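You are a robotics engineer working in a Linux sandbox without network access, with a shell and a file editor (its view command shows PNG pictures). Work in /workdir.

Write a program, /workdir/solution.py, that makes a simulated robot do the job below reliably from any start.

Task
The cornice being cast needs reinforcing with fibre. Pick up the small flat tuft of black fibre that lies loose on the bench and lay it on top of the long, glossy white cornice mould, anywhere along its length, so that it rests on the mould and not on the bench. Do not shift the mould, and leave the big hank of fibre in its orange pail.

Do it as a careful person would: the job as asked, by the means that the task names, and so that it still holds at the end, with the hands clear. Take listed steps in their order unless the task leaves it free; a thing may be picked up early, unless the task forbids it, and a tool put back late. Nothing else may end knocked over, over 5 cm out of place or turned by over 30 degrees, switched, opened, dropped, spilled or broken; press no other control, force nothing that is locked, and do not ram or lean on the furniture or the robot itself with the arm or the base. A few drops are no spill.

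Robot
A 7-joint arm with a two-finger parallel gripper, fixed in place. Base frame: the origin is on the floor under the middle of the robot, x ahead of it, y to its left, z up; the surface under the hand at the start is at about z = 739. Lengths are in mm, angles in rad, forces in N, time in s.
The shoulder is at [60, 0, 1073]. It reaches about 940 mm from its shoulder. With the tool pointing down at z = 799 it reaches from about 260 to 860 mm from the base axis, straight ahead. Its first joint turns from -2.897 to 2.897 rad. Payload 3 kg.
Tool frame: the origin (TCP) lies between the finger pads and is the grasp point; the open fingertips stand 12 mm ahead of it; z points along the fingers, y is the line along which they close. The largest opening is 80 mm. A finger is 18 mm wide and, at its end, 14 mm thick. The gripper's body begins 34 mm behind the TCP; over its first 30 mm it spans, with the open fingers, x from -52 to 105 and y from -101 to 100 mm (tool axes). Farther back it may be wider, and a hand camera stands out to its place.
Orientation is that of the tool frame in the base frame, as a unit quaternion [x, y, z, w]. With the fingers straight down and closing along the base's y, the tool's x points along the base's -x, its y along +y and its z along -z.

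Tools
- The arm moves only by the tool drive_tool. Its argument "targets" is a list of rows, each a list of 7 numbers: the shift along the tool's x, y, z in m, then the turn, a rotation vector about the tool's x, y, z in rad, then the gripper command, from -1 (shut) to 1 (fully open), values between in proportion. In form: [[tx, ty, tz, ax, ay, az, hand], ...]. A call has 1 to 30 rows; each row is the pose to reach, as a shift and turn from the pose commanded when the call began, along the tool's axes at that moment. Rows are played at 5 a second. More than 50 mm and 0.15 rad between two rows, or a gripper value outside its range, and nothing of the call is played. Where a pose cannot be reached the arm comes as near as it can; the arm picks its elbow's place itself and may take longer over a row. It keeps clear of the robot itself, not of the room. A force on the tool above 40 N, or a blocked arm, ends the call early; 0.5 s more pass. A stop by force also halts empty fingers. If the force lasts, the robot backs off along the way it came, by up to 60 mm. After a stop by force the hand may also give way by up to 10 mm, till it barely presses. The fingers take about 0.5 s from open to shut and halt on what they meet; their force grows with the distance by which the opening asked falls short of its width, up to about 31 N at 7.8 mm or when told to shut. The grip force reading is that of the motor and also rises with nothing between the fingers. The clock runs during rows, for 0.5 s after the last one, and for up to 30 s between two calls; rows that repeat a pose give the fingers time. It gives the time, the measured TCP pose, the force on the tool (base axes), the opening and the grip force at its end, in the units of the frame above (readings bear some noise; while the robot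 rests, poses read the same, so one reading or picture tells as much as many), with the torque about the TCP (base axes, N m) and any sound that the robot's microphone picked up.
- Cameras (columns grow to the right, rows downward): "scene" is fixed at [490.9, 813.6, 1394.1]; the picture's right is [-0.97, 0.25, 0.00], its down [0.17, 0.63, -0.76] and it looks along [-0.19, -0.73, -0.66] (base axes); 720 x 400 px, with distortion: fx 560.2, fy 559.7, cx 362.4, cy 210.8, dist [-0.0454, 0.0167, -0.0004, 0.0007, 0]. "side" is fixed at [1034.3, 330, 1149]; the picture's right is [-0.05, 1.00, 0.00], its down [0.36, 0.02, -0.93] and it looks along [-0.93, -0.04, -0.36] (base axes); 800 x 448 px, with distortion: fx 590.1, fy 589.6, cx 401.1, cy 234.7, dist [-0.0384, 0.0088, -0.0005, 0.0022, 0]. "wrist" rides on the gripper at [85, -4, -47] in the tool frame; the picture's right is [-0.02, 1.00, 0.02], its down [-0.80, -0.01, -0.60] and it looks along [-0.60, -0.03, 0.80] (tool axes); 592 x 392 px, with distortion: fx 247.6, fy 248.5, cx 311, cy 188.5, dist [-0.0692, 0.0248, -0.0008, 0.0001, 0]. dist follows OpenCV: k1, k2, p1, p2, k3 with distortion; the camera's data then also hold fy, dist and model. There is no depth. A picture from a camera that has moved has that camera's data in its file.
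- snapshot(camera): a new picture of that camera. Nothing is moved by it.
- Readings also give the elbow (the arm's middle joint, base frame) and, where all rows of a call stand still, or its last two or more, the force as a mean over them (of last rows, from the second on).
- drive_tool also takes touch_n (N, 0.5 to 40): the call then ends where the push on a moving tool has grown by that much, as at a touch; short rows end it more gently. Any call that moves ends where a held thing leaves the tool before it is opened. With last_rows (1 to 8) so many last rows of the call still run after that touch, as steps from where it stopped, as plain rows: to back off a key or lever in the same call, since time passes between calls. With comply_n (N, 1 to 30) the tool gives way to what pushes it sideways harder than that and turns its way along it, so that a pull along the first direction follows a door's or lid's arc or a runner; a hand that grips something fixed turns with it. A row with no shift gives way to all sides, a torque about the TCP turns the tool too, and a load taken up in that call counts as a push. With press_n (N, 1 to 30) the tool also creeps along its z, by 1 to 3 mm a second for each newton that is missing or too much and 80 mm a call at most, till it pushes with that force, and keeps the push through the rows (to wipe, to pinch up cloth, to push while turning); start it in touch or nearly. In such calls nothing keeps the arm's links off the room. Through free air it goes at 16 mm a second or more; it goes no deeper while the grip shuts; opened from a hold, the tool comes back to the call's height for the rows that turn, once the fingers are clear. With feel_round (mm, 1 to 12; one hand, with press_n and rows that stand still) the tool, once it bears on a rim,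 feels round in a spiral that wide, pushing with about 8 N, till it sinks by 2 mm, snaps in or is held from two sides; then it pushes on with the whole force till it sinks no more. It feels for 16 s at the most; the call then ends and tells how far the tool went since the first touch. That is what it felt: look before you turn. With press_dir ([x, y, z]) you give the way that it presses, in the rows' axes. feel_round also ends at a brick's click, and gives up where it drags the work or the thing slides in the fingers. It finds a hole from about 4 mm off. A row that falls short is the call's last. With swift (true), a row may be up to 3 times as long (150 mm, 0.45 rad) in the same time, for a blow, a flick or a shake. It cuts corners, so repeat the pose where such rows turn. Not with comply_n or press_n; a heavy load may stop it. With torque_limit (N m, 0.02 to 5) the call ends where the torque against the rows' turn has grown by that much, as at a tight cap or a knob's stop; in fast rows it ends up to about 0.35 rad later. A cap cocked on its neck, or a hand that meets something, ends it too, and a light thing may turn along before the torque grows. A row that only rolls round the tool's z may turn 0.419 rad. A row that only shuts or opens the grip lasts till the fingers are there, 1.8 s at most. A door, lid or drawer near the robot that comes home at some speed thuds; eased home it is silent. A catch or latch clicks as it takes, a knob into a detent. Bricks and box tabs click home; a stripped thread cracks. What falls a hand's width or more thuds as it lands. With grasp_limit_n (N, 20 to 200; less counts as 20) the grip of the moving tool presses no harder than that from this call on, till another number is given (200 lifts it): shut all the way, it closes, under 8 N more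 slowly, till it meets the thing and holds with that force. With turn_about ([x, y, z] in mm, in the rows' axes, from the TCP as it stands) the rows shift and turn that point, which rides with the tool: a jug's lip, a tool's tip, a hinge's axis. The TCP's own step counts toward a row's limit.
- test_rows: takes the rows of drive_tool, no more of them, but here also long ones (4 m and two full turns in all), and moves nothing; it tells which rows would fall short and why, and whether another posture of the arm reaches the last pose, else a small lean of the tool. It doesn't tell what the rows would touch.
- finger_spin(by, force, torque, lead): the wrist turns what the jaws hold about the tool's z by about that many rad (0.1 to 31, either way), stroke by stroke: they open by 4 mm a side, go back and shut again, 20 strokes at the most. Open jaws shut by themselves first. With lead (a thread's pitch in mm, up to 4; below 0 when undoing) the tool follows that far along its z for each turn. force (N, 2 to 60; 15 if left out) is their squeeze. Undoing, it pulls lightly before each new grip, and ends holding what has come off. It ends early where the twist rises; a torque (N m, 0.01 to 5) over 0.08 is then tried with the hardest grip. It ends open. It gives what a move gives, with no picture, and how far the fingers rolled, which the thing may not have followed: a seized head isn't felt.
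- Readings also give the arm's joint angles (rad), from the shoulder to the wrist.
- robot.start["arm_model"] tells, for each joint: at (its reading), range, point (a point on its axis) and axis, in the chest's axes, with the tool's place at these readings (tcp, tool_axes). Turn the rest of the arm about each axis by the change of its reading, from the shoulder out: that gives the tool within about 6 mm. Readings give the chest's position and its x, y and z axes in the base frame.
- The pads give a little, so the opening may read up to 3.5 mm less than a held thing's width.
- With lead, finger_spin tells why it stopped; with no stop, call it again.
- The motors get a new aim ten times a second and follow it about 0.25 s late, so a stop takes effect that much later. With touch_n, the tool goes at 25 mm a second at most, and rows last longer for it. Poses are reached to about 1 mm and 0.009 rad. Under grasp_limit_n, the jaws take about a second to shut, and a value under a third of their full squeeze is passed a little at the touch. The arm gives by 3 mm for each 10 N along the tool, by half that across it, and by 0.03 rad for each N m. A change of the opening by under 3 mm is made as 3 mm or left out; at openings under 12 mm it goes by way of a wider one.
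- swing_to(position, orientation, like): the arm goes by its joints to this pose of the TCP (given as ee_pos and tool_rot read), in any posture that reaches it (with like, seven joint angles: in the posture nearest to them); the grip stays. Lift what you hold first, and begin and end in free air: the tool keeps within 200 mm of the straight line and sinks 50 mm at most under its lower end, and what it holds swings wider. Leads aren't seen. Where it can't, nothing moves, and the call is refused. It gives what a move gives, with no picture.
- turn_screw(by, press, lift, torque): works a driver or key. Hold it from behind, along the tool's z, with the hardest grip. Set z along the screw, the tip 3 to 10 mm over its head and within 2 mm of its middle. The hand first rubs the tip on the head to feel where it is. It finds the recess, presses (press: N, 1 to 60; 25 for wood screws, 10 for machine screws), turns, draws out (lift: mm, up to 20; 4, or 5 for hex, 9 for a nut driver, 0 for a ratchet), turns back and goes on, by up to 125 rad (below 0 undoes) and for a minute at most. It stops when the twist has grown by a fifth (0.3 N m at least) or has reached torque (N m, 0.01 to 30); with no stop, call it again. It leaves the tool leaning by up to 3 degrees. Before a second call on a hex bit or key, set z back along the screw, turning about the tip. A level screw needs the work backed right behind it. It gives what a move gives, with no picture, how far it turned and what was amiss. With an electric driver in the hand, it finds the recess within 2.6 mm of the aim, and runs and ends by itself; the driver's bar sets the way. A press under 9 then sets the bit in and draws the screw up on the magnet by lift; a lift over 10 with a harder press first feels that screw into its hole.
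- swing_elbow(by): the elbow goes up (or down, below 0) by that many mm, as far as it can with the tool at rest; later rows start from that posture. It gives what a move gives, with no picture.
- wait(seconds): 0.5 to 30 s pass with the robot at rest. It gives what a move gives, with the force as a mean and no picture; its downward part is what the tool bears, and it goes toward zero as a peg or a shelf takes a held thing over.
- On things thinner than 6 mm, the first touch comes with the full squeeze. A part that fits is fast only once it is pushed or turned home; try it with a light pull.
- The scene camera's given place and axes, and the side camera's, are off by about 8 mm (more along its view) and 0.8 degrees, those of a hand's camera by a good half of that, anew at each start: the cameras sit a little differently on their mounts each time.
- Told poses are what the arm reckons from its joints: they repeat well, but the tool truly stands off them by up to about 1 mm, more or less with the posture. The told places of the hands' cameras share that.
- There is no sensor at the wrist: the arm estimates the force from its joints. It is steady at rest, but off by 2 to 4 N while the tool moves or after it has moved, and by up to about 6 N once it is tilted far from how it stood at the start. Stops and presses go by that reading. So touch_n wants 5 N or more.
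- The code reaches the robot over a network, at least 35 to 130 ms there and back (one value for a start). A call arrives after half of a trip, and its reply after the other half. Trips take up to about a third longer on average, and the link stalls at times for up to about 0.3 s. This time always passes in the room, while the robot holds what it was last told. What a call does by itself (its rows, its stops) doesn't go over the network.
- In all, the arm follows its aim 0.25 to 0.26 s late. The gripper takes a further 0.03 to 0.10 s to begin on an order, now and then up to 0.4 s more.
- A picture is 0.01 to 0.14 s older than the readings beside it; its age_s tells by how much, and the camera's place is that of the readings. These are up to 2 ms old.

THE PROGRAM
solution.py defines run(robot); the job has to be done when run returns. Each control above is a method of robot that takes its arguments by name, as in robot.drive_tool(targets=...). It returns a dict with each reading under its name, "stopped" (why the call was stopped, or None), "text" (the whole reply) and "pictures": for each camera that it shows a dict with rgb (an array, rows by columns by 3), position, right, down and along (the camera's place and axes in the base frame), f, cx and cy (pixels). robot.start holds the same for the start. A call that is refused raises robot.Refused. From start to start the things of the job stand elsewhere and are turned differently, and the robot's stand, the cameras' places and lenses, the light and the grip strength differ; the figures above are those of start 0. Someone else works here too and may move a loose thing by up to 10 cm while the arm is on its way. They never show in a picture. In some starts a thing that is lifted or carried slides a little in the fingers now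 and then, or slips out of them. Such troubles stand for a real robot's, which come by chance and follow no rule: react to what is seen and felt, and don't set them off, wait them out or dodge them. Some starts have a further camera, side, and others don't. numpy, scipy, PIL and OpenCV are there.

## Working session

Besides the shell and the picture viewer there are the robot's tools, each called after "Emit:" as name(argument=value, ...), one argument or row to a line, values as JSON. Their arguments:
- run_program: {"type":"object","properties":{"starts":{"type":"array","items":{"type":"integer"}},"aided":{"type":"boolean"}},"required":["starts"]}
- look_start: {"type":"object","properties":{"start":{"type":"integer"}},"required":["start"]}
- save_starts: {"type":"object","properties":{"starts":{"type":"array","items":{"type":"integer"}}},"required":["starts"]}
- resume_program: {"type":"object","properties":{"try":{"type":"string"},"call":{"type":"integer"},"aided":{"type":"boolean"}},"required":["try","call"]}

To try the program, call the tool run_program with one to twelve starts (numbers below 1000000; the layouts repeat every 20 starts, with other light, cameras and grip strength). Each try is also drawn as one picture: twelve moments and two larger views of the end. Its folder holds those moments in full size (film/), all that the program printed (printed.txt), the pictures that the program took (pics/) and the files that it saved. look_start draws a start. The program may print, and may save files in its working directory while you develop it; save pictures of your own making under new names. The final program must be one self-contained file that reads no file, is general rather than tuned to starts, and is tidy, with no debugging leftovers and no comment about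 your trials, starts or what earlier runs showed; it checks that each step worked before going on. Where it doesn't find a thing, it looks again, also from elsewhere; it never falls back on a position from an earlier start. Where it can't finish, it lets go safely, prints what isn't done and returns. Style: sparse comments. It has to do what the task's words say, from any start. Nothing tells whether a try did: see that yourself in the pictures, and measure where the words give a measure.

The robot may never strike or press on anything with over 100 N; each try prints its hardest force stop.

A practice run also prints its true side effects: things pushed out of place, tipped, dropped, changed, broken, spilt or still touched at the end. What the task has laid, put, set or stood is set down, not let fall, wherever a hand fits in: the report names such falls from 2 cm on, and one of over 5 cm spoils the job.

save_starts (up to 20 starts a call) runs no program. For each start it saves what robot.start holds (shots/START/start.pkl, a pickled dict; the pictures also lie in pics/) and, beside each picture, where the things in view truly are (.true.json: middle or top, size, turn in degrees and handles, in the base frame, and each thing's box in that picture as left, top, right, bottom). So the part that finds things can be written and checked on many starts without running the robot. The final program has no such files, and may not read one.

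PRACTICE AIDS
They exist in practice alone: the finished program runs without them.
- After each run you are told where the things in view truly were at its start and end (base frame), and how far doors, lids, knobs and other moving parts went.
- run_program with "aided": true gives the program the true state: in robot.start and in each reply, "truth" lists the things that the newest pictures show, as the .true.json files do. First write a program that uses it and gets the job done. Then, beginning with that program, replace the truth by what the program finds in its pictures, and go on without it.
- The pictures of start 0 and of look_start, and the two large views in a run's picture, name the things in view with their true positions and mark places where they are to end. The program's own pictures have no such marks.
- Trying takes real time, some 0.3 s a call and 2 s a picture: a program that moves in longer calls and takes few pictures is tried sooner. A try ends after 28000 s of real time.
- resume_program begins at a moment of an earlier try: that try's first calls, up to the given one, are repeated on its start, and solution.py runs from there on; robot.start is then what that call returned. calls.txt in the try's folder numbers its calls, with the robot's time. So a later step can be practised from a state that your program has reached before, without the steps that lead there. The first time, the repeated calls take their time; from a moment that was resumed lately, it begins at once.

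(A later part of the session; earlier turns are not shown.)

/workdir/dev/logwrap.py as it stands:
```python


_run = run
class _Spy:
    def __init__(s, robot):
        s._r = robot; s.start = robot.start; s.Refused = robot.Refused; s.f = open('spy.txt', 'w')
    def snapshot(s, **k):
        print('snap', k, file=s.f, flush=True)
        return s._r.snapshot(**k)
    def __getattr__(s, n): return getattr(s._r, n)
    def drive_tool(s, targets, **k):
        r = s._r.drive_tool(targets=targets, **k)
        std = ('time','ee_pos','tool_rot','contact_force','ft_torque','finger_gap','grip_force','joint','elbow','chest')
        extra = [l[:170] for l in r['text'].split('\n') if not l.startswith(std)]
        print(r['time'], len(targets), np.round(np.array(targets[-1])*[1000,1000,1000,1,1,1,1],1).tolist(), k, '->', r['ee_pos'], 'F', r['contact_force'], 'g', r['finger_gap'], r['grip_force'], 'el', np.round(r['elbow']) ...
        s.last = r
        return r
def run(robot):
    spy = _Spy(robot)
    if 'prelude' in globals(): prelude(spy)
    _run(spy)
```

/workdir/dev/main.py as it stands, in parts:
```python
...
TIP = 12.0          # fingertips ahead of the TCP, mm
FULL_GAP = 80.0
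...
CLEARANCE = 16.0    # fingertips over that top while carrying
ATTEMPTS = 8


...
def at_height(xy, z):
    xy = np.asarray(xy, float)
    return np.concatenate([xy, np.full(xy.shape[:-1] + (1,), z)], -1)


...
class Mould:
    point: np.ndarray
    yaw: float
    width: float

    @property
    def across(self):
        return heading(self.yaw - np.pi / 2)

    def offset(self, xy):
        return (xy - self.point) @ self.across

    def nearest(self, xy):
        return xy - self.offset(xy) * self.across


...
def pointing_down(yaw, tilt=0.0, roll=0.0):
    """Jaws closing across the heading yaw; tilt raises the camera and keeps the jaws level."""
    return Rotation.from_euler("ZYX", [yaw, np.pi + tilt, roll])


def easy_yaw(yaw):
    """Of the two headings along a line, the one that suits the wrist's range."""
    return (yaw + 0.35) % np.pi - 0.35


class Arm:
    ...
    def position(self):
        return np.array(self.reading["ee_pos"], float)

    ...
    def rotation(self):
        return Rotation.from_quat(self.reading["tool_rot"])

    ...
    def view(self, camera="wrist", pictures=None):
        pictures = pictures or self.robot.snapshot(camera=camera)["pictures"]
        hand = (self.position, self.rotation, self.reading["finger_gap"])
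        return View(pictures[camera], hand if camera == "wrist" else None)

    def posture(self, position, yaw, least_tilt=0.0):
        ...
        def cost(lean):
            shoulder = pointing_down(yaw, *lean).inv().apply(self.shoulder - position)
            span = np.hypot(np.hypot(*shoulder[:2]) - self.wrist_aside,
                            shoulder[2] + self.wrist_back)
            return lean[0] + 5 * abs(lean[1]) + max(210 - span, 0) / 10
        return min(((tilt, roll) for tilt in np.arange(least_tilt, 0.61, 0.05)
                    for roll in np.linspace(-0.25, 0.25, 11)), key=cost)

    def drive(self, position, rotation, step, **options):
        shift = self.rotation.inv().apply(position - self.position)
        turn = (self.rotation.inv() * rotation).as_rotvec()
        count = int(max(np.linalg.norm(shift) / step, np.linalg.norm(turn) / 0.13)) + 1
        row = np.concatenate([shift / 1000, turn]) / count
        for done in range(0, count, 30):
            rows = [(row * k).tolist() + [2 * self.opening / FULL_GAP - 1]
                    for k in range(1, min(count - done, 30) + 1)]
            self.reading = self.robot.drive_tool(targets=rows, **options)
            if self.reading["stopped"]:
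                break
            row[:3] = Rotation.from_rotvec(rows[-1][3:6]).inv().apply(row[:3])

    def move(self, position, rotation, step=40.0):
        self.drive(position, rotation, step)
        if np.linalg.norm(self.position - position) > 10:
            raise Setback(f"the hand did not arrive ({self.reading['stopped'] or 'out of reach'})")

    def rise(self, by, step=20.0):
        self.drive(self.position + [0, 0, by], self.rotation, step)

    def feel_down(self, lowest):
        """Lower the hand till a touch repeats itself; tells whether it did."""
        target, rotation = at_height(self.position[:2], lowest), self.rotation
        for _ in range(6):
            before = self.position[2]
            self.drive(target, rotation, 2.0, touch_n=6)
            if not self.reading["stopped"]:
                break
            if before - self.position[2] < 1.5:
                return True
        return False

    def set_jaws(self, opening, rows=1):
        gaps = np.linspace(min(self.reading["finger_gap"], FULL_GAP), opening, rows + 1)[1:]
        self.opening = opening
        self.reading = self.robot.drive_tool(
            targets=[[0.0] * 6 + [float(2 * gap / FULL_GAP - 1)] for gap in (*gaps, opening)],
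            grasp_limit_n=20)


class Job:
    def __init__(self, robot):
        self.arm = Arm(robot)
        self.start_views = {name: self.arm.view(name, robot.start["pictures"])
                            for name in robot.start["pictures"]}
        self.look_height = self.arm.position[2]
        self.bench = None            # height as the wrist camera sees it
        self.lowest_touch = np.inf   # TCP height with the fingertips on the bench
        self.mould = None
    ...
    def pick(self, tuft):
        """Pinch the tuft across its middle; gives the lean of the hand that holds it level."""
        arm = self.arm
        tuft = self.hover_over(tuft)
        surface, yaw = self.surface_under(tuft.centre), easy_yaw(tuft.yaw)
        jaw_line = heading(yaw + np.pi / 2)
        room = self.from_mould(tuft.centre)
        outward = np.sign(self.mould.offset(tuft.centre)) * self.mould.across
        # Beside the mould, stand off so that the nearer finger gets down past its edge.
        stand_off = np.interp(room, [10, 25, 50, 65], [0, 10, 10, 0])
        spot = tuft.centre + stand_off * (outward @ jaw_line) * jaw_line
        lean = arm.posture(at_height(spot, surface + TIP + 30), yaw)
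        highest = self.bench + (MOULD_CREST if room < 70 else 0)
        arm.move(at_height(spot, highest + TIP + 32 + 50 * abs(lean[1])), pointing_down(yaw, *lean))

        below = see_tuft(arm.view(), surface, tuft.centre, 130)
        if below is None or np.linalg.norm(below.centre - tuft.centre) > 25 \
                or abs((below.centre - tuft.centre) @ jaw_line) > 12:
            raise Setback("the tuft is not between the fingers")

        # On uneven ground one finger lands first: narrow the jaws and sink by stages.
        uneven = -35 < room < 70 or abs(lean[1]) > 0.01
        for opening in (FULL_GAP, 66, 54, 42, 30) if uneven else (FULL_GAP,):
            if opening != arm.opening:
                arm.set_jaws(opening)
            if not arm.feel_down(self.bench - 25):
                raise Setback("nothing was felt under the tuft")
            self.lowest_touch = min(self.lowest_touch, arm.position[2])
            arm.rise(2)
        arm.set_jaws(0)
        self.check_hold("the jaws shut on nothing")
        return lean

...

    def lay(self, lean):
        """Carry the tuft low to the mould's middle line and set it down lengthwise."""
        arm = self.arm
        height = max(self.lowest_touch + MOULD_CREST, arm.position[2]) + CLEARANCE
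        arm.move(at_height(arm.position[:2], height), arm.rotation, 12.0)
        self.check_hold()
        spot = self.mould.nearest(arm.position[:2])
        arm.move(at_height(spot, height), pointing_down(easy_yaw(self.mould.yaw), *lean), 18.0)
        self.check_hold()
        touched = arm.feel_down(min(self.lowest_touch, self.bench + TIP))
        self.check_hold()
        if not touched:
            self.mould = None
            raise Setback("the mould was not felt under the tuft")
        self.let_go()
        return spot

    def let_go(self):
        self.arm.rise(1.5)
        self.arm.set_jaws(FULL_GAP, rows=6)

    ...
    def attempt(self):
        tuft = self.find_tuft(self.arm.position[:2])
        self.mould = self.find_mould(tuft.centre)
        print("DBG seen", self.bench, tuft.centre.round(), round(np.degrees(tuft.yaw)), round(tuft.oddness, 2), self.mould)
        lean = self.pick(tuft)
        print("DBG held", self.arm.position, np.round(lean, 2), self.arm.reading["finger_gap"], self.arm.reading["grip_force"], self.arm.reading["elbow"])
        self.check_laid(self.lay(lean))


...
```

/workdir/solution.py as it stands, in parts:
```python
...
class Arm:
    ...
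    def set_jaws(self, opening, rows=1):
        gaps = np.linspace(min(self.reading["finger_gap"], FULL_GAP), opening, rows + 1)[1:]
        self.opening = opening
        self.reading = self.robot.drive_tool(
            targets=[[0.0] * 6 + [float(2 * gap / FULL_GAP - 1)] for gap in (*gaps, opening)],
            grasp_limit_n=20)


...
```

```bash
cd /workdir; cat dev/main.py dev/logwrap.py > solution.py; cat >> solution.py <<'E'
def _run(robot):
    arm = Arm(robot)
    zb = [t for t in robot.start['truth'] if 'mould' in t['name']][0]['foot_top_z'][0]
    R = pointing_down(1.25)
    arm.move(np.array([380, -30, zb+150.]), R)
    rng = np.random.default_rng(0)
    for step, last in ((1,1),(1.5,0),(2,0),(2,1),(3,0),(3,1)):
        out = []
        for i in range(10):
            arm.move(np.array([380, -30, zb+20.+rng.uniform(0,3)]), R)
            n = int(20/step)
            rows = [[0,0,k*step/1000,0,0,0,1] for k in range(1,n+1)]
            kw = {}
            if last: rows.append([0,0,(n*step-2)/1000,0,0,0,1]); kw['last_rows']=1
            r = arm.reading = robot.drive_tool(targets=rows, touch_n=5, **kw)
            s = str(r['stopped'])
            out.append(f"{r['ee_pos'][2]-zb:.1f}/{r['contact_force'][2]:.0f}" + ('!'+s.split('limit at ')[1][:2] if 'limit' in s else ''))
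        print(step, last, *out)
    arm.rise(80)
E
```

```text
(no output)
```

Emit:
run_program(
  starts=[29,26],
  aided=true,
)

```text
start 29: the program ran to its end; ended at 189 s after 122 calls; force stops 13, the hardest at 86 N; side effects: none; picture: runs/008_start29/film.png
truly, at the start (base frame, mm): tuft of black fibre middle [365.0, 155.0, 752.0]; front cornice mould middle [525.0, 358.0, 760.0], turned -85.0 degrees
truly, at the end (base frame, mm): tuft of black fibre middle [365.0, 155.0, 752.0]; front cornice mould middle [525.0, 358.0, 760.0], turned -85.0 degrees
1 1 14.0/1 14.5/-2 14.5/0 12.9/0!40 14.1/1 14.4/0 14.5/-0 14.4/-0 14.5/-0 14.0/0
1.5 0 12.3/2 12.6/1 12.4/2 15.2/3 12.4/1 12.3/1!40 12.4/1 12.4/1 12.5/1!40 12.3/-0
2 0 12.3/-0 12.4/1 12.2/2 12.3/2 12.4/3 12.6/2 12.4/1 12.5/2 12.4/2 12.7/1
2 1 12.2/2!72 14.4/-0 14.3/-0 14.5/0 14.2/2 14.4/1 14.6/0 14.2/0 12.4/1!40 12.3/0!40
3 0 12.4/2 12.3/0 12.3/2 12.3/2 12.6/1!48 12.4/1!86 12.5/2!43 12.5/2!40 12.1/1 12.4/8
3 1 14.6/1 12.3/-0!42 13.0/-0!40 13.8/1 14.4/-2 14.5/2 14.4/0 14.3/1 14.2/1 12.7/3!40

start 26: the program ran to its end; ended at 188 s after 122 calls; force stops 18, the hardest at 56 N; side effects: none; picture: runs/008_start26/film.png
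truly, at the start (base frame, mm): tuft of black fibre middle [351.0, 104.0, 756.0]; front cornice mould middle [509.0, 307.0, 764.0], turned -84.0 degrees
truly, at the end (base frame, mm): tuft of black fibre middle [351.0, 104.0, 756.0]; front cornice mould middle [509.0, 307.0, 764.0], turned -84.0 degrees
1 1 14.7/-1 14.6/-1 14.9/-0 14.6/0 15.2/0 14.2/0 13.9/0 14.6/0 14.8/-1 14.8/-0
1.5 0 12.9/3 12.7/1 12.6/1 12.8/2 12.6/2 12.7/4 12.7/1 12.9/1!40 12.9/-1!47 12.5/4!45
2 0 12.9/0!44 12.3/1 12.7/1 12.8/4 13.1/1!45 12.6/0 12.6/1 12.5/1 12.8/0 12.8/1!40
2 1 12.9/-0!40 14.6/0 12.7/0!40 14.3/-0 14.7/0 14.4/2 14.7/0 14.7/0 14.7/0 14.8/-0
3 0 12.9/2 12.6/6 12.4/1!55 12.5/1 12.8/-0!40 12.6/5!40 12.7/0 12.6/0!56 12.6/2!40 12.7/1
3 1 12.6/-0!42 12.6/4!40 12.8/0!48 14.5/-2 13.0/0!40 14.6/-0 14.5/0 12.9/1!46 14.6/0 14.3/-1
```

```bash
cd /workdir; python3 - <<'E'
s=open('solution.py').read()
s=s.replace("for step, last in ((1,1),(1.5,0),(2,0),(2,1),(3,0),(3,1)):\n        out = []","for step, last, gap, tilt in ((.8,1,80,0),(.8,1,72,0),(.8,1,80,.1),(.5,1,80,0),(.8,1,6,0)):\n        out = [gap,tilt]; arm.rise(8); arm.set_jaws(gap); R = pointing_down(1.25,tilt); h=gap/40-1")
s=s.replace("for i in range(10):","for i in range(14):").replace("zb+20.+","zb+18.+").replace("n = int(20/step)","n = int(14/step)").replace("/1000,0,0,0,1]","/1000,0,0,0,h]").replace("touch_n=5, **kw","touch_n=6, **kw")
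open('solution.py','w').write(s)
E
```

```text
(no output)
```

Emit:
run_program(
  starts=[29,26],
  aided=true,
)

```text
start 29: the program ran to its end; ended at 334 s after 152 calls; force stops 4, the hardest at 47 N; side effects: none; picture: runs/009_start29/film.png
truly, at the start (base frame, mm): tuft of black fibre middle [365.0, 155.0, 752.0]; front cornice mould middle [525.0, 358.0, 760.0], turned -85.0 degrees
truly, at the end (base frame, mm): tuft of black fibre middle [365.0, 155.0, 752.0]; front cornice mould middle [525.0, 358.0, 760.0], turned -85.0 degrees
0.8 1 80 0 14.2/2 14.3/1 14.0/0 14.6/-2 14.2/1 14.0/1 14.2/1 14.4/2 14.3/2 14.3/1 14.3/-1 14.7/0 14.3/-0 14.3/1
0.8 1 72 0 14.5/-0 14.3/-1 13.8/-0 14.6/2 14.1/1 14.2/-0 14.4/1 14.3/0 14.3/-0 14.4/-0 13.9/1 14.6/2 14.5/-1 14.4/-0
0.8 1 80 0.1 15.3/-0 15.2/0 15.2/0 13.2/1!40 15.0/0 14.9/1 15.1/1 13.0/0!47 14.9/0 14.8/-0 15.2/1 13.5/3!40 14.7/0 13.6/-1!40
0.5 1 80 0 14.4/0 13.9/1 14.8/1 13.7/-0 14.3/2 14.7/0 13.8/1 14.1/2 14.5/0 14.1/-0 14.3/0 14.1/-1 13.9/1 14.5/0
0.8 1 6 0 14.3/0 14.3/1 14.2/-0 14.2/-0 14.1/2 14.3/-1 13.7/-1 14.1/0 14.5/0 14.4/-0 14.4/1 14.4/-0 14.1/-1 14.1/-0

start 26: the program ran to its end; ended at 326 s after 152 calls; force stops 1, the hardest at 40 N; side effects: none; picture: runs/009_start26/film.png
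truly, at the start (base frame, mm): tuft of black fibre middle [351.0, 104.0, 756.0]; front cornice mould middle [509.0, 307.0, 764.0], turned -84.0 degrees
truly, at the end (base frame, mm): tuft of black fibre middle [351.0, 104.0, 756.0]; front cornice mould middle [509.0, 307.0, 764.0], turned -84.0 degrees
0.8 1 80 0 14.6/-0 14.7/0 14.7/-0 14.7/0 15.0/0 13.9/0 14.6/0 14.5/-0 14.3/0 15.0/0 14.7/-0 14.8/0 14.6/-0 14.7/-0
0.8 1 72 0 14.5/0 14.6/-0 14.8/0 14.6/0 13.9/1 14.4/1 14.7/0 14.5/0 14.5/-1 14.6/0 14.7/-0 14.4/1 14.6/1 14.7/0
0.8 1 80 0.1 15.7/-1 15.6/-1 15.7/0 15.5/-0 13.4/0!40 15.4/-1 15.4/-1 15.6/-1 15.7/0 15.6/-1 15.5/0 15.5/0 15.2/0 15.4/-1
0.5 1 80 0 14.4/-0 14.6/-1 14.7/-0 14.8/-0 14.7/-0 14.8/-0 14.8/0 14.8/0 15.0/-2 14.9/-1 15.1/-0 14.9/-0 15.2/0 15.0/1
0.8 1 6 0 14.9/0 14.8/0 14.6/-0 14.8/-0 14.7/-1 14.8/-1 14.5/-1 14.6/0 14.8/0 14.6/-1 14.8/-0 14.7/-1 14.7/-0 14.7/-1
```

```bash
cd /workdir; python3 - <<'E'
s=open('dev/main.py').read()
a=s.index("    def drive(self, position"); b=s.index("    def move(self, position")
s=s[:a]+'''    def play(self, steps, **options):
        """Run rows given as (shift in the base frame, turn in the tool frame, opening)."""
        to_tool = self.rotation.inv()
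        rows = [np.r_[to_tool.apply(shift) / 1000, turn, 2 * gap / FULL_GAP - 1].tolist()
                for shift, turn, gap in steps]
        self.reading = self.robot.drive_tool(targets=rows, **options)
        return self.reading["stopped"]

    def drive(self, position, rotation, step):
        """Go straight toward a pose, step mm a row, as far as the arm gets."""
        for _ in range(4):
            shift = position - self.position
            turn = (self.rotation.inv() * rotation).as_rotvec()
            count = int(max(np.linalg.norm(shift) / step, np.linalg.norm(turn) / 0.13)) + 1
            parts = np.arange(1, count + 1)[:MAX_ROWS] / count
            stopped = self.play([(part * shift, part * turn, self.opening) for part in parts])
            if stopped or count <= MAX_ROWS:
                return

'''+s[b:]
a=s.index("    def feel_down"); b=s.index("class Job:")
s=s[:a]+'''    def feel_down(self, lowest):
        """Creep down to a touch and back off 2 mm; tells whether there was one above lowest."""
        depths = 0.7 * np.arange(1, MAX_ROWS)
        steps = [([0, 0, -depth], STILL, self.opening) for depth in (*depths, depths[-1] - 2)]
        while self.position[2] > lowest:
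            before = self.position[2]
            stopped = self.play(steps, touch_n=7, last_rows=1) or ""
            if "force" in stopped:
                if "limit" in stopped:
                    self.rise(2)
                return True
            if not stopped and before - self.position[2] < 5:
                break
        return False

    def set_jaws(self, opening, rows=1):
        gaps = np.linspace(min(self.reading["finger_gap"], FULL_GAP), opening, rows + 1)[1:]
        self.opening = opening
        self.play([(STILL, STILL, gap) for gap in (*gaps, opening)], grasp_limit_n=20)


'''+s[b:]
s=s.replace("        while self.position[2] > lowest:\n            before","        for _ in range(int((self.position[2] - lowest) / (depths[-1] - 2)) + 1):\n            before")
s=s.replace("""            before = self.position[2]
            stopped = self.play(steps""","""            stopped = self.play(steps""").replace("""            if not stopped and before - self.position[2] < 5:
                break
""","")
s=s.replace("ATTEMPTS = 8\n","MAX_ROWS = 30\nATTEMPTS = 8\nSTILL = (0.0, 0.0, 0.0)\n")
s=s.replace("            arm.rise(2)\n","").replace("        self.arm.rise(1.5)\n","")
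s=s.replace("highest + TIP + 32 +","highest + TIP + 35 +")
s=s.replace("""        arm.move(at_height(arm.position[:2], height), arm.rotation, 12.0)
""","""        arm.move(at_height(arm.position[:2], height), pointing_down(yaw, tilt), 12.0)
""").replace("pointing_down(easy_yaw(self.mould.yaw), *lean)","pointing_down(easy_yaw(self.mould.yaw), tilt)")
s=s.replace("def lay(self, lean)","def lay(self, yaw, tilt)").replace("        return lean\n","        return yaw, lean[0]\n").replace("self.lay(lean)","self.lay(*lean)")
s=s.replace("gives the lean of the hand that holds it level","gives the yaw and tilt of the grip")
import re
s=re.sub(r'print\("DBG laid".*', 'print("DBG laid", np.round([mould.offset(tuft.centre), np.abs(mould.offset(tuft.cells)).max(), mould.width]))', s)
s=re.sub(r'print\("DBG seen".*', 'print("DBG seen", round(self.bench), tuft.centre.round(), round(np.degrees(tuft.yaw)), round(tuft.oddness, 2), end=" ")', s)
s=re.sub(r'print\("DBG held".*', 'print("DBG held", self.arm.position, np.round(lean, 2), self.arm.reading["finger_gap"], self.arm.reading["grip_force"], end=" ")', s)
open('dev/main.py','w').write(s)
E
cat dev/main.py dev/logwrap.py > solution.py; python3 -c "import solution"
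```

```text
(no output)
```

Emit:
run_program(
  starts=[30,31,32,33,34,35,36,37,38,39,140,141],
)

```text
start 30: the program ran to its end; ended at 283 s after 125 calls; force stops 1, the hardest at 40 N; side effects: none; picture: runs/010_start30/film.png
truly, at the start (base frame, mm): tuft of black fibre middle [347.0, 77.0, 762.0]; front cornice mould middle [542.0, 242.0, 771.0], turned -96.0 degrees
truly, at the end (base frame, mm): tuft of black fibre middle [518.0, 58.0, 792.0]; front cornice mould middle [542.0, 242.0, 771.0], turned -96.0 degrees
DBG seen 766 [343.  74.] 62 0.54 Setback: nothing was felt under the tuft.
DBG seen 766 [344.  73.] 60 0.63 Setback: nothing was felt under the tuft.
DBG seen 766 [344.  73.] 61 0.62 Setback: nothing was felt under the tuft.
DBG seen 766 [343.  74.] 61 0.57 Setback: nothing was felt under the tuft.
DBG seen 766 [344.  73.] 61 0.62 Setback: nothing was felt under the tuft.
DBG seen 766 [343.  73.] 60 0.61 Setback: nothing was felt under the tuft.
DBG seen 766 [344.  73.] 61 0.61 Setback: nothing was felt under the tuft.
DBG seen 766 [344.  73.] 60 0.61 DBG held [344.6  71.  770.3] [1.05 0.  ] 4.5 27.4 Setback: the mould was not felt under the tuft.
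Not done: the tuft could not be laid on the mould.

start 31: the program ran to its end; ended at 318 s after 140 calls; force stops 1, the hardest at 40 N; side effects: none; picture: runs/010_start31/film.png
truly, at the start (base frame, mm): tuft of black fibre middle [321.0, 151.0, 792.0]; front cornice mould middle [482.0, 364.0, 801.0], turned -84.0 degrees
truly, at the end (base frame, mm): tuft of black fibre middle [501.0, 171.0, 823.0]; front cornice mould middle [482.0, 364.0, 801.0], turned -84.0 degrees
DBG seen 782 [319. 146.] 74 0.49 Setback: nothing was felt under the tuft.
DBG seen 782 [319. 145.] 74 0.5 DBG held [322.6 147.7 798.9] [1.29 0.  ] 5.1 22.7 Setback: the mould was not felt under the tuft.
DBG seen 782 [501. 165.] 96 0.44 Setback: nothing was felt under the tuft.
DBG seen 782 [500. 164.] 95 0.44 Setback: nothing was felt under the tuft.
DBG seen 782 [501. 164.] 95 0.44 Setback: nothing was felt under the tuft.
DBG seen 782 [501. 165.] 95 0.41 Setback: nothing was felt under the tuft.
DBG seen 782 [501. 164.] 95 0.4 Setback: nothing was felt under the tuft.
DBG seen 782 [501. 164.] 95 0.44 Setback: nothing was felt under the tuft.
Not done: the tuft could not be laid on the mould.

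start 32: the program ran to its end; ended at 312 s after 139 calls; force stops 2, the hardest at 40 N; side effects: none; picture: runs/010_start32/film.png
truly, at the start (base frame, mm): tuft of black fibre middle [380.0, 141.0, 778.0]; front cornice mould middle [554.0, 335.0, 786.0], turned -88.0 degrees
truly, at the end (base frame, mm): tuft of black fibre middle [555.0, 148.0, 808.0]; front cornice mould middle [554.0, 335.0, 786.0], turned -88.0 degrees
DBG seen 769 [376. 141.] 70 0.51 DBG held [376.7 135.8 785.6] [1.2 0. ] 4.6 27.2 Setback: the mould was not felt under the tuft.
DBG seen 769 [554. 147.] 89 0.46 Setback: nothing was felt under the tuft.
DBG seen 769 [554. 146.] 89 0.45 Setback: nothing was felt under the tuft.
DBG seen 769 [554. 147.] 89 0.46 Setback: nothing was felt under the tuft.
DBG seen 769 [554. 146.] 89 0.5 Setback: nothing was felt under the tuft.
DBG seen 769 [553. 147.] 89 0.46 Setback: nothing was felt under the tuft.
DBG seen 769 [554. 147.] 89 0.46 Setback: nothing was felt under the tuft.
DBG seen 769 [553. 147.] 89 0.51 Setback: nothing was felt under the tuft.
Not done: the tuft could not be laid on the mould.

start 33: the program ran to its end; ended at 291 s after 139 calls; force stops 1, the hardest at 68 N; side effects: none; picture: runs/010_start33/film.png
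truly, at the start (base frame, mm): tuft of black fibre middle [362.0, 22.0, 829.0]; front cornice mould middle [557.0, 230.0, 838.0], turned -90.0 degrees
truly, at the end (base frame, mm): tuft of black fibre middle [563.0, 24.0, 862.0]; front cornice mould middle [557.0, 230.0, 838.0], turned -90.0 degrees
DBG seen 810 [368.  17.] 67 0.49 Setback: nothing was felt under the tuft.
DBG seen 810 [368.  16.] 68 0.5 DBG held [366.   25.3 836.2] [1.19 0.  ] 5.4 23.5 Setback: the mould was not felt under the tuft.
DBG seen 810 [571.  17.] 89 0.53 Setback: nothing was felt under the tuft.
DBG seen 810 [571.  16.] 90 0.55 Setback: nothing was felt under the tuft.
DBG seen 810 [571.  16.] 90 0.51 Setback: nothing was felt under the tuft.
DBG seen 810 [571.  16.] 89 0.54 Setback: nothing was felt under the tuft.
DBG seen 810 [571.  16.] 90 0.56 Setback: nothing was felt under the tuft.
DBG seen 810 [571.  16.] 90 0.55 Setback: nothing was felt under the tuft.
Not done: the tuft could not be laid on the mould.

start 34: the program ran to its end; ended at 319 s after 141 calls; force stops 1, the hardest at 41 N; side effects: none; picture: runs/010_start34/film.png
truly, at the start (base frame, mm): tuft of black fibre middle [367.0, 115.0, 782.0]; front cornice mould middle [568.0, 286.0, 791.0], turned -96.0 degrees
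truly, at the end (base frame, mm): tuft of black fibre middle [544.0, 95.0, 813.0]; front cornice mould middle [568.0, 286.0, 791.0], turned -96.0 degrees
DBG seen 776 [363. 105.] 62 0.51 DBG held [371.  109.2 790. ] [1.06 0.  ] 5.3 21.4 Setback: the mould was not felt under the tuft.
DBG seen 776 [544.  85.] 82 0.46 Setback: nothing was felt under the tuft.
DBG seen 776 [543.  85.] 82 0.47 Setback: nothing was felt under the tuft.
DBG seen 776 [543.  85.] 83 0.46 Setback: nothing was felt under the tuft.
DBG seen 776 [543.  85.] 83 0.47 Setback: nothing was felt under the tuft.
DBG seen 776 [543.  85.] 83 0.46 Setback: nothing was felt under the tuft.
DBG seen 776 [542.  84.] 83 0.44 Setback: nothing was felt under the tuft.
DBG seen 776 [543.  85.] 82 0.47 Setback: nothing was felt under the tuft.
Not done: the tuft could not be laid on the mould.

start 35: the program ran to its end; ended at 236 s after 114 calls; force stops 0; side effects: none; picture: runs/010_start35/film.png
truly, at the start (base frame, mm): tuft of black fibre middle [356.0, 68.0, 837.0]; front cornice mould middle [571.0, 252.0, 847.0], turned -96.0 degrees
truly, at the end (base frame, mm): tuft of black fibre middle [356.0, 68.0, 837.0]; front cornice mould middle [571.0, 252.0, 847.0], turned -96.0 degrees
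DBG seen 829 [357.  64.] 62 0.49 Setback: nothing was felt under the tuft.
DBG seen 829 [357.  63.] 61 0.46 Setback: nothing was felt under the tuft.
DBG seen 829 [357.  63.] 61 0.47 Setback: nothing was felt under the tuft.
DBG seen 829 [357.  63.] 61 0.45 Setback: nothing was felt under the tuft.
DBG seen 829 [358.  63.] 61 0.47 Setback: nothing was felt under the tuft.
DBG seen 829 [357.  63.] 61 0.46 Setback: nothing was felt under the tuft.
DBG seen 829 [357.  63.] 62 0.47 Setback: nothing was felt under the tuft.
DBG seen 829 [357.  63.] 61 0.46 Setback: nothing was felt under the tuft.
Not done: the tuft could not be laid on the mould.

start 36: the program ran to its end; ended at 240 s after 114 calls; force stops 0; side effects: none; picture: runs/010_start36/film.png
truly, at the start (base frame, mm): tuft of black fibre middle [351.0, 157.0, 747.0]; front cornice mould middle [510.0, 358.0, 756.0], turned -85.0 degrees
truly, at the end (base frame, mm): tuft of black fibre middle [351.0, 157.0, 747.0]; front cornice mould middle [510.0, 358.0, 756.0], turned -85.0 degrees
DBG seen 740 [349. 152.] 73 0.55 Setback: nothing was felt under the tuft.
DBG seen 740 [350. 153.] 73 0.52 Setback: nothing was felt under the tuft.
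DBG seen 740 [349. 152.] 73 0.54 Setback: nothing was felt under the tuft.
DBG seen 740 [349. 153.] 72 0.55 Setback: nothing was felt under the tuft.
DBG seen 740 [349. 152.] 72 0.54 Setback: nothing was felt under the tuft.
DBG seen 740 [349. 152.] 72 0.51 Setback: nothing was felt under the tuft.
DBG seen 740 [349. 153.] 73 0.5 Setback: nothing was felt under the tuft.
DBG seen 740 [349. 152.] 72 0.57 Setback: nothing was felt under the tuft.
Not done: the tuft could not be laid on the mould.

start 37: the program ran to its end; ended at 318 s after 138 calls; force stops 0; side effects: none; picture: runs/010_start37/film.png
truly, at the start (base frame, mm): tuft of black fibre middle [356.0, 151.0, 829.0]; front cornice mould middle [543.0, 365.0, 838.0], turned -88.0 degrees
truly, at the end (base frame, mm): tuft of black fibre middle [552.0, 159.0, 862.0]; front cornice mould middle [543.0, 365.0, 838.0], turned -88.0 degrees
DBG seen 825 [357. 150.] 69 0.43 DBG held [355.9 148.6 834.2] [1.21 0.  ] 6.3 14.5 Setback: the mould was not felt under the tuft.
DBG seen 825 [555. 157.] 91 0.51 Setback: nothing was felt under the tuft.
DBG seen 825 [555. 157.] 90 0.51 Setback: nothing was felt under the tuft.
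DBG seen 825 [555. 157.] 90 0.52 Setback: nothing was felt under the tuft.
DBG seen 825 [554. 157.] 91 0.52 Setback: nothing was felt under the tuft.
DBG seen 825 [554. 157.] 91 0.49 Setback: nothing was felt under the tuft.
DBG seen 825 [555. 157.] 91 0.5 Setback: nothing was felt under the tuft.
DBG seen 825 [555. 157.] 91 0.51 Setback: nothing was felt under the tuft.
Not done: the tuft could not be laid on the mould.

start 38: the program ran to its end; ended at 311 s after 143 calls; force stops 3, the hardest at 40 N; side effects: none; picture: runs/010_start38/film.png
truly, at the start (base frame, mm): tuft of black fibre middle [356.0, 26.0, 844.0]; front cornice mould middle [551.0, 239.0, 854.0], turned -89.0 degrees
truly, at the end (base frame, mm): tuft of black fibre middle [553.0, 33.0, 878.0]; front cornice mould middle [551.0, 239.0, 854.0], turned -89.0 degrees
DBG seen 837 [357.  18.] 68 0.48 Setback: nothing was felt under the tuft.
DBG seen 837 [356.  16.] 68 0.45 Setback: nothing was felt under the tuft.
DBG seen 837 [356.  16.] 69 0.47 DBG held [361.1  22.3 851.4] [1.18 0.  ] 5.1 25.7 Setback: the mould was not felt under the tuft.
DBG seen 837 [557.  19.] 91 0.59 Setback: nothing was felt under the tuft.
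DBG seen 837 [557.  18.] 91 0.59 DBG held [560.9  26.7 879.9] [1.6 0. ] 71.1 0.1 Setback: the mould was not felt under the tuft.
DBG seen 837 [555.  21.] 90 0.56 Setback: nothing was felt under the tuft.
DBG seen 837 [555.  21.] 89 0.59 Setback: nothing was felt under the tuft.
DBG seen 837 [554.  21.] 89 0.58 Setback: nothing was felt under the tuft.
Not done: the tuft could not be laid on the mould.

start 39: the program ran to its end; ended at 306 s after 138 calls; force stops 1, the hardest at 40 N; side effects: none; picture: runs/010_start39/film.png
truly, at the start (base frame, mm): tuft of black fibre middle [356.0, 98.0, 835.0]; front cornice mould middle [573.0, 280.0, 844.0], turned -97.0 degrees
truly, at the end (base frame, mm): tuft of black fibre middle [545.0, 77.0, 868.0]; front cornice mould middle [573.0, 280.0, 844.0], turned -97.0 degrees
DBG seen 827 [350.  87.] 62 0.42 Setback: nothing was felt under the tuft.
DBG seen 827 [350.  87.] 61 0.44 DBG held [359.8  89.1 841.6] [1.06 0.  ] 5.2 25.9 Setback: the mould was not felt under the tuft.
DBG seen 827 [541.  64.] 84 0.52 Setback: nothing was felt under the tuft.
DBG seen 827 [540.  64.] 84 0.51 Setback: nothing was felt under the tuft.
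DBG seen 827 [540.  64.] 84 0.49 Setback: nothing was felt under the tuft.
DBG seen 827 [540.  64.] 84 0.55 Setback: nothing was felt under the tuft.
DBG seen 827 [540.  64.] 84 0.51 Setback: nothing was felt under the tuft.
DBG seen 827 [540.  64.] 84 0.52 Setback: nothing was felt under the tuft.
Not done: the tuft could not be laid on the mould.

start 140: the program ran to its end; ended at 302 s after 141 calls; force stops 1, the hardest at 40 N; side effects: none; picture: runs/010_start140/film.png
truly, at the start (base frame, mm): tuft of black fibre middle [369.0, 176.0, 746.0]; front cornice mould middle [534.0, 367.0, 754.0], turned -87.0 degrees
truly, at the end (base frame, mm): tuft of black fibre middle [535.0, 185.0, 775.0]; front cornice mould middle [534.0, 367.0, 754.0], turned -87.0 degrees
DBG seen 729 [363. 173.] 70 0.53 DBG held [368.8 168.1 753.7] [1.22 0.  ] 5.1 21.0 Setback: the mould was not felt under the tuft.
DBG seen 729 [530. 182.] 91 0.5 Setback: nothing was felt under the tuft.
DBG seen 729 [530. 182.] 91 0.51 Setback: nothing was felt under the tuft.
DBG seen 729 [530. 182.] 92 0.48 Setback: nothing was felt under the tuft.
DBG seen 729 [530. 182.] 91 0.51 Setback: nothing was felt under the tuft.
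DBG seen 729 [530. 182.] 91 0.5 Setback: nothing was felt under the tuft.
DBG seen 729 [530. 183.] 91 0.47 Setback: nothing was felt under the tuft.
DBG seen 729 [530. 182.] 91 0.47 Setback: nothing was felt under the tuft.
Not done: the tuft could not be laid on the mould.

start 141: the program ran to its end; ended at 312 s after 140 calls; force stops 1, the hardest at 40 N; side effects: none; picture: runs/010_start141/film.png
truly, at the start (base frame, mm): tuft of black fibre middle [392.0, -62.0, 779.0]; front cornice mould middle [551.0, 148.0, 788.0], turned -84.0 degrees
truly, at the end (base frame, mm): tuft of black fibre middle [573.0, -45.0, 810.0]; front cornice mould middle [551.0, 148.0, 788.0], turned -84.0 degrees
DBG seen 769 [392. -68.] 74 0.52 DBG held [395.  -63.9 786.7] [1.28 0.  ] 4.5 27.5 Setback: the mould was not felt under the tuft.
DBG seen 769 [576. -52.] 94 0.47 Setback: nothing was felt under the tuft.
DBG seen 769 [575. -52.] 95 0.47 Setback: nothing was felt under the tuft.
DBG seen 769 [575. -53.] 95 0.46 Setback: nothing was felt under the tuft.
DBG seen 769 [576. -52.] 95 0.47 Setback: nothing was felt under the tuft.
DBG seen 769 [575. -53.] 95 0.45 Setback: nothing was felt under the tuft.
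DBG seen 769 [576. -52.] 95 0.46 Setback: nothing was felt under the tuft.
DBG seen 769 [575. -52.] 95 0.44 Setback: nothing was felt under the tuft.
Not done: the tuft could not be laid on the mould.
```

```bash
cd /workdir; f(){ sed -E 's/ el \[[^]]*\]//' | cut -c1-400; }; grep touch_n runs/010_start35/spy.txt | head -4 | f; echo; grep -m1 -B3 "at 68 N" runs/010_start33/spy.txt | f; echo; grep -m1 -B2 -A2 "g 71.1" runs/010_start38/spy.txt | f; echo; cat runs/010*/spy.txt | grep -o "| \[.*" | sed -E "s/[-0-9.]+/N/g; s/'stops so far: N, the hardest at N N'(, )?//" | sort | uniq -c | sort -rn | cut -c1-330
```

```text
18.7 30 [-0.0, -0.1, 18.3, 0.0, 0.0, 0.0, 1.0] {'touch_n': 7, 'last_rows': 1} -> [357.3, 66.2, 857.0] F [-1.0, -1.5, -1.6] g 79.9 0.0 | None | []
24.5 30 [-0.0, -0.1, 18.3, 0.0, 0.0, 0.0, 1.0] {'touch_n': 7, 'last_rows': 1} -> [357.7, 66.8, 844.9] F [-0.6, 0.3, -2.7] g 79.9 0.1 | None | ['a touch in row 22; it went on from row 30']
26.8 30 [-0.0, -0.1, 18.3, 0.0, 0.0, 0.0, 1.0] {'touch_n': 7, 'last_rows': 1} -> [357.8, 66.6, 845.0] F [-0.2, -0.4, -2.1] g 79.9 0.1 | None | ['a touch in row 5; it went on from row 30']
29.1 30 [-0.0, -0.1, 18.3, 0.0, 0.0, 0.0, 1.0] {'touch_n': 7, 'last_rows': 1} -> [357.8, 66.5, 845.0] F [0.2, -1.0, -3.6] g 79.9 0.1 | None | ['a touch in row 5; it went on from row 30']

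35.3 3 [-33.4, 5.8, 64.2, -0.0, -0.4, 0.0, 1.0] {} -> [366.4, 25.5, 857.2] F [-0.3, 1.2, 1.3] g 80.0 0.1 | None | []
snap {'camera': 'wrist'}
42.0 30 [0.1, 0.0, 18.3, 0.0, 0.0, 0.0, 1.0] {'touch_n': 7, 'last_rows': 1} -> [366.2, 25.4, 839.2] F [1.0, 1.9, -1.0] g 80.0 0.1 | None | []
44.4 30 [0.1, 0.0, 18.3, 0.0, 0.0, 0.0, 1.0] {'touch_n': 7, 'last_rows': 1} -> [365.7, 25.3, 834.6] F [-0.3, 3.6, 0.8] g 80.0 0.1 | stopped in row 10: the force on the tool passed its limit at | ['stops so far: 1, the hardest at 68 N', 'stopped in row 10: the force on the tool passed its limit at 68 N (the readings are from after the stop); the commanded pose is now the measured one']

164.8 30 [0.0, -0.0, 18.3, 0.0, 0.0, 0.0, 1.0] {'touch_n': 7, 'last_rows': 1} -> [560.8, 26.3, 897.0] F [-0.2, -1.9, -0.5] g 80.0 0.2 | None | ['stops so far: 2, the hardest at 40 N']
171.5 30 [0.0, -0.0, 18.3, 0.0, 0.0, 0.0, 1.0] {'touch_n': 7, 'last_rows': 1} -> [561.5, 26.8, 879.0] F [-1.0, -1.4, 1.4] g 80.0 0.1 | stopped in row 30: the force on the tool changed by as much  | ['stops so far: 2, the hardest at 40 N', "stopped in row 30: the force on the tool changed by as much as was asked; the commanded pose now lies on the row's line, as far along as the tool got"]
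172.4 2 [0.0, 0.0, 0.0, 0.0, 0.0, 0.0, -1.0] {'grasp_limit_n': 20} -> [560.9, 26.7, 879.9] F [-0.5, -1.7, 0.6] g 71.1 0.1 | stopped in row 1: the force on the tool passed its limit at  | ['mean force: [-2.82, -1.99, 3.8]', 'stops so far: 3, the hardest at 40 N', 'stopped in row 1: the force on the tool passed its limit at 40 N (the readings are from after the stop); the commanded pose is now the m
173.4 2 [-0.0, 0.1, -19.5, 0.0, 0.0, 0.0, -1.0] {} -> [560.9, 26.7, 899.7] F [-0.7, -1.6, -1.8] g 47.5 1.3 | None | ['stops so far: 3, the hardest at 40 N']
174.2 1 [-0.1, 7.6, 0.3, 0.0, -0.0, 0.0, -1.0] {} -> [553.1, 27.1, 899.6] F [-0.5, -1.0, -0.2] g 27.9 2.9 | None | ['stops so far: 3, the hardest at 40 N']

    763 | []
    277 | ['a touch in row N; it went on from row N', ]
    119 | ['a touch in row N; it went on from row N']
     19 | ['mean force: [N, N, N]', ]
     11 | ['stopped in row N: the force on the tool passed its limit at N N (the readings are from after the stop); the commanded pose is now the measured one']
      2 | ['mean force: [N, N, N]']
      2 | ["stopped in row N: the force on the tool changed by as much as was asked; the commanded pose now lies on the row's line, as far along as the tool got"]
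      1 | ['mean force: [N, N, N]', 'stopped in row N: the force on the tool passed its limit at N N (the readings are from after the stop); the commanded pose is now the measured one']
```

```bash
cd /workdir; python3 - <<'E'
s=open('dev/main.py').read()
a=s.index("    def feel_down"); b=s.index("class Job:")
s=s[:a]+'''    def feel_down(self, lowest):
        """Creep down to a touch and back off a little; tells whether there was one."""
        depths = 0.5 * np.arange(1, MAX_ROWS)
        depths = np.append(depths, depths[-1] - BACK_OFF)
        steps = [([0, 0, -depth], STILL, self.opening) for depth in depths]
        for _ in range(int((self.position[2] - lowest) / depths[-1]) + 1):
            stopped = self.play(steps, touch_n=6, last_rows=1)
            if stopped and "force" in stopped:
                self.rise(BACK_OFF)
                return True
            if "a touch in row" in self.reading["text"]:
                return True
        return False

    def set_jaws(self, opening, rows=1):
        for _ in range(3):
            gaps = np.linspace(self.gap, opening, rows + 1)[1:]
            stopped = self.play([(STILL, STILL, gap) for gap in (*gaps, opening)], grasp_limit_n=20)
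            if not stopped or "force" not in stopped:
                self.opening = opening
                return
            # A fingertip has caught on the ground.
            self.opening = self.gap
            self.rise(BACK_OFF)


'''+s[b:]
s=s.replace('''    @property
    def holding(self):
        return self.opening == 0 and (self.reading["finger_gap"] > 1
                                      or self.reading["grip_force"] > 8)
''','''    @property
    def gap(self):
        return float(np.clip(self.reading["finger_gap"], 0, FULL_GAP))

    @property
    def holding(self):
        return self.opening == 0 and (self.gap > 1 or self.reading["grip_force"] > 8)
''').replace('self.rotation, self.reading["finger_gap"])','self.rotation, self.gap)')
s=s.replace("MAX_ROWS = 30\n","BACK_OFF = 2.0      # fingertips over a surface after touching it\nMAX_ROWS = 30\n")
open('dev/main.py','w').write(s)
E
cat dev/main.py dev/logwrap.py > solution.py; python3 -c "import solution"
```

```text
(no output)
```

Emit:
run_program(
  starts=[230,231,232,233,234,235,236,237,238,239],
)

```text
start 230: the program ran to its end; ended at 58 s after 23 calls; force stops 0; side effects: none; picture: runs/011_start230/film.png
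truly, at the start (base frame, mm): tuft of black fibre middle [347.0, 77.0, 762.0]; front cornice mould middle [542.0, 242.0, 771.0], turned -96.0 degrees
truly, at the end (base frame, mm): tuft of black fibre middle [518.0, 58.0, 792.0]; front cornice mould middle [542.0, 242.0, 771.0], turned -96.0 degrees
DBG seen 754 [345.  71.] 62 0.57 DBG held [347.2  71.5 770.4] [1.06 0.  ] 4.5 27.6 DBG laid [ -2.  23. 106.]
Done: the tuft lies on top of the mould.

start 231: the program ran to its end; ended at 54 s after 23 calls; force stops 0; side effects: none; picture: runs/011_start231/film.png
truly, at the start (base frame, mm): tuft of black fibre middle [321.0, 151.0, 792.0]; front cornice mould middle [482.0, 364.0, 801.0], turned -84.0 degrees
truly, at the end (base frame, mm): tuft of black fibre middle [501.0, 174.0, 823.0]; front cornice mould middle [482.0, 364.0, 801.0], turned -84.0 degrees
DBG seen 786 [320. 150.] 74 0.45 DBG held [318.5 147.  799.9] [1.28 0.  ] 6.0 18.7 DBG laid [ -1.  25. 110.]
Done: the tuft lies on top of the mould.

start 232: the program ran to its end; ended at 55 s after 23 calls; force stops 0; side effects: none; picture: runs/011_start232/film.png
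truly, at the start (base frame, mm): tuft of black fibre middle [380.0, 141.0, 778.0]; front cornice mould middle [554.0, 335.0, 786.0], turned -88.0 degrees
truly, at the end (base frame, mm): tuft of black fibre middle [558.0, 146.0, 808.0]; front cornice mould middle [554.0, 335.0, 786.0], turned -88.0 degrees
DBG seen 767 [379. 136.] 69 0.47 DBG held [380.6 140.2 785.4] [1.2 0. ] 5.0 24.7 DBG laid [  0.  26. 112.]
Done: the tuft lies on top of the mould.

start 233: the program ran to its end; ended at 56 s after 23 calls; force stops 0; side effects: none; picture: runs/011_start233/film.png
truly, at the start (base frame, mm): tuft of black fibre middle [362.0, 22.0, 829.0]; front cornice mould middle [557.0, 230.0, 838.0], turned -90.0 degrees
truly, at the end (base frame, mm): tuft of black fibre middle [557.0, 24.0, 862.0]; front cornice mould middle [557.0, 230.0, 838.0], turned -90.0 degrees
DBG seen 823 [361.  18.] 69 0.46 DBG held [363.1  19.1 836.7] [1.19 0.  ] 4.9 29.9 DBG laid [  2.  29. 120.]
Done: the tuft lies on top of the mould.

start 234: the program ran to its end; ended at 61 s after 24 calls; force stops 0; side effects: none; picture: runs/011_start234/film.png
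truly, at the start (base frame, mm): tuft of black fibre middle [367.0, 115.0, 782.0]; front cornice mould middle [568.0, 287.0, 791.0], turned -96.0 degrees
truly, at the end (base frame, mm): tuft of black fibre middle [542.0, 99.0, 813.0]; front cornice mould middle [568.0, 287.0, 791.0], turned -96.0 degrees
DBG seen 782 [363. 118.] 61 0.51 DBG held [362.  110.5 789.8] [1.07 0.  ] 5.4 23.9 DBG laid [ -3.  27. 108.]
Done: the tuft lies on top of the mould.

start 235: the program ran to its end; ended at 60 s after 26 calls; force stops 0; side effects: none; picture: runs/011_start235/film.png
truly, at the start (base frame, mm): tuft of black fibre middle [356.0, 68.0, 837.0]; front cornice mould middle [571.0, 252.0, 847.0], turned -96.0 degrees
truly, at the end (base frame, mm): tuft of black fibre middle [553.0, 47.0, 870.0]; front cornice mould middle [571.0, 252.0, 847.0], turned -96.0 degrees
DBG seen 836 [359.  62.] 60 0.52 DBG held [358.9  65.6 844.1] [1.06 0.  ] 5.1 26.0 DBG laid [  5.  31. 118.]
Done: the tuft lies on top of the mould.

start 236: the program ran to its end; ended at 62 s after 24 calls; force stops 0; side effects: none; picture: runs/011_start236/film.png
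truly, at the start (base frame, mm): tuft of black fibre middle [351.0, 157.0, 747.0]; front cornice mould middle [510.0, 358.0, 756.0], turned -85.0 degrees
truly, at the end (base frame, mm): tuft of black fibre middle [524.0, 177.0, 777.0]; front cornice mould middle [510.0, 358.0, 756.0], turned -85.0 degrees
DBG seen 748 [348. 157.] 74 0.56 DBG held [347.4 152.4 755.2] [1.27 0.  ] 5.5 18.7 DBG laid [ -1.  24. 108.]
Done: the tuft lies on top of the mould.

start 237: the program ran to its end; ended at 57 s after 23 calls; force stops 0; side effects: none; picture: runs/011_start237/film.png
truly, at the start (base frame, mm): tuft of black fibre middle [356.0, 151.0, 829.0]; front cornice mould middle [543.0, 365.0, 838.0], turned -88.0 degrees
truly, at the end (base frame, mm): tuft of black fibre middle [554.0, 159.0, 862.0]; front cornice mould middle [543.0, 365.0, 838.0], turned -88.0 degrees
DBG seen 822 [359. 150.] 68 0.45 DBG held [356.9 148.9 836.3] [1.21 0.  ] 4.9 26.6 DBG laid [  5.  32. 120.]
Done: the tuft lies on top of the mould.

start 238: the program ran to its end; ended at 61 s after 25 calls; force stops 1, the hardest at 40 N; side effects: none; picture: runs/011_start238/film.png
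truly, at the start (base frame, mm): tuft of black fibre middle [356.0, 26.0, 844.0]; front cornice mould middle [551.0, 239.0, 854.0], turned -89.0 degrees
truly, at the end (base frame, mm): tuft of black fibre middle [551.0, 30.0, 878.0]; front cornice mould middle [551.0, 239.0, 854.0], turned -89.0 degrees
DBG seen 843 [353.  25.] 67 0.49 DBG held [352.8  21.6 851.7] [1.18 0.05] 5.0 27.4 DBG laid [ -2.  30. 122.]
Done: the tuft lies on top of the mould.

start 239: the program ran to its end; ended at 63 s after 25 calls; force stops 1, the hardest at 40 N; side effects: none; picture: runs/011_start239/film.png
truly, at the start (base frame, mm): tuft of black fibre middle [356.0, 98.0, 835.0]; front cornice mould middle [573.0, 280.0, 844.0], turned -97.0 degrees
truly, at the end (base frame, mm): tuft of black fibre middle [546.0, 80.0, 868.0]; front cornice mould middle [573.0, 280.0, 844.0], turned -97.0 degrees
DBG seen 837 [352.  98.] 61 0.46 DBG held [349.6  94.1 841.7] [1.06 0.  ] 5.6 21.2 DBG laid [ -1.  26. 118.]
Done: the tuft lies on top of the mould.
```

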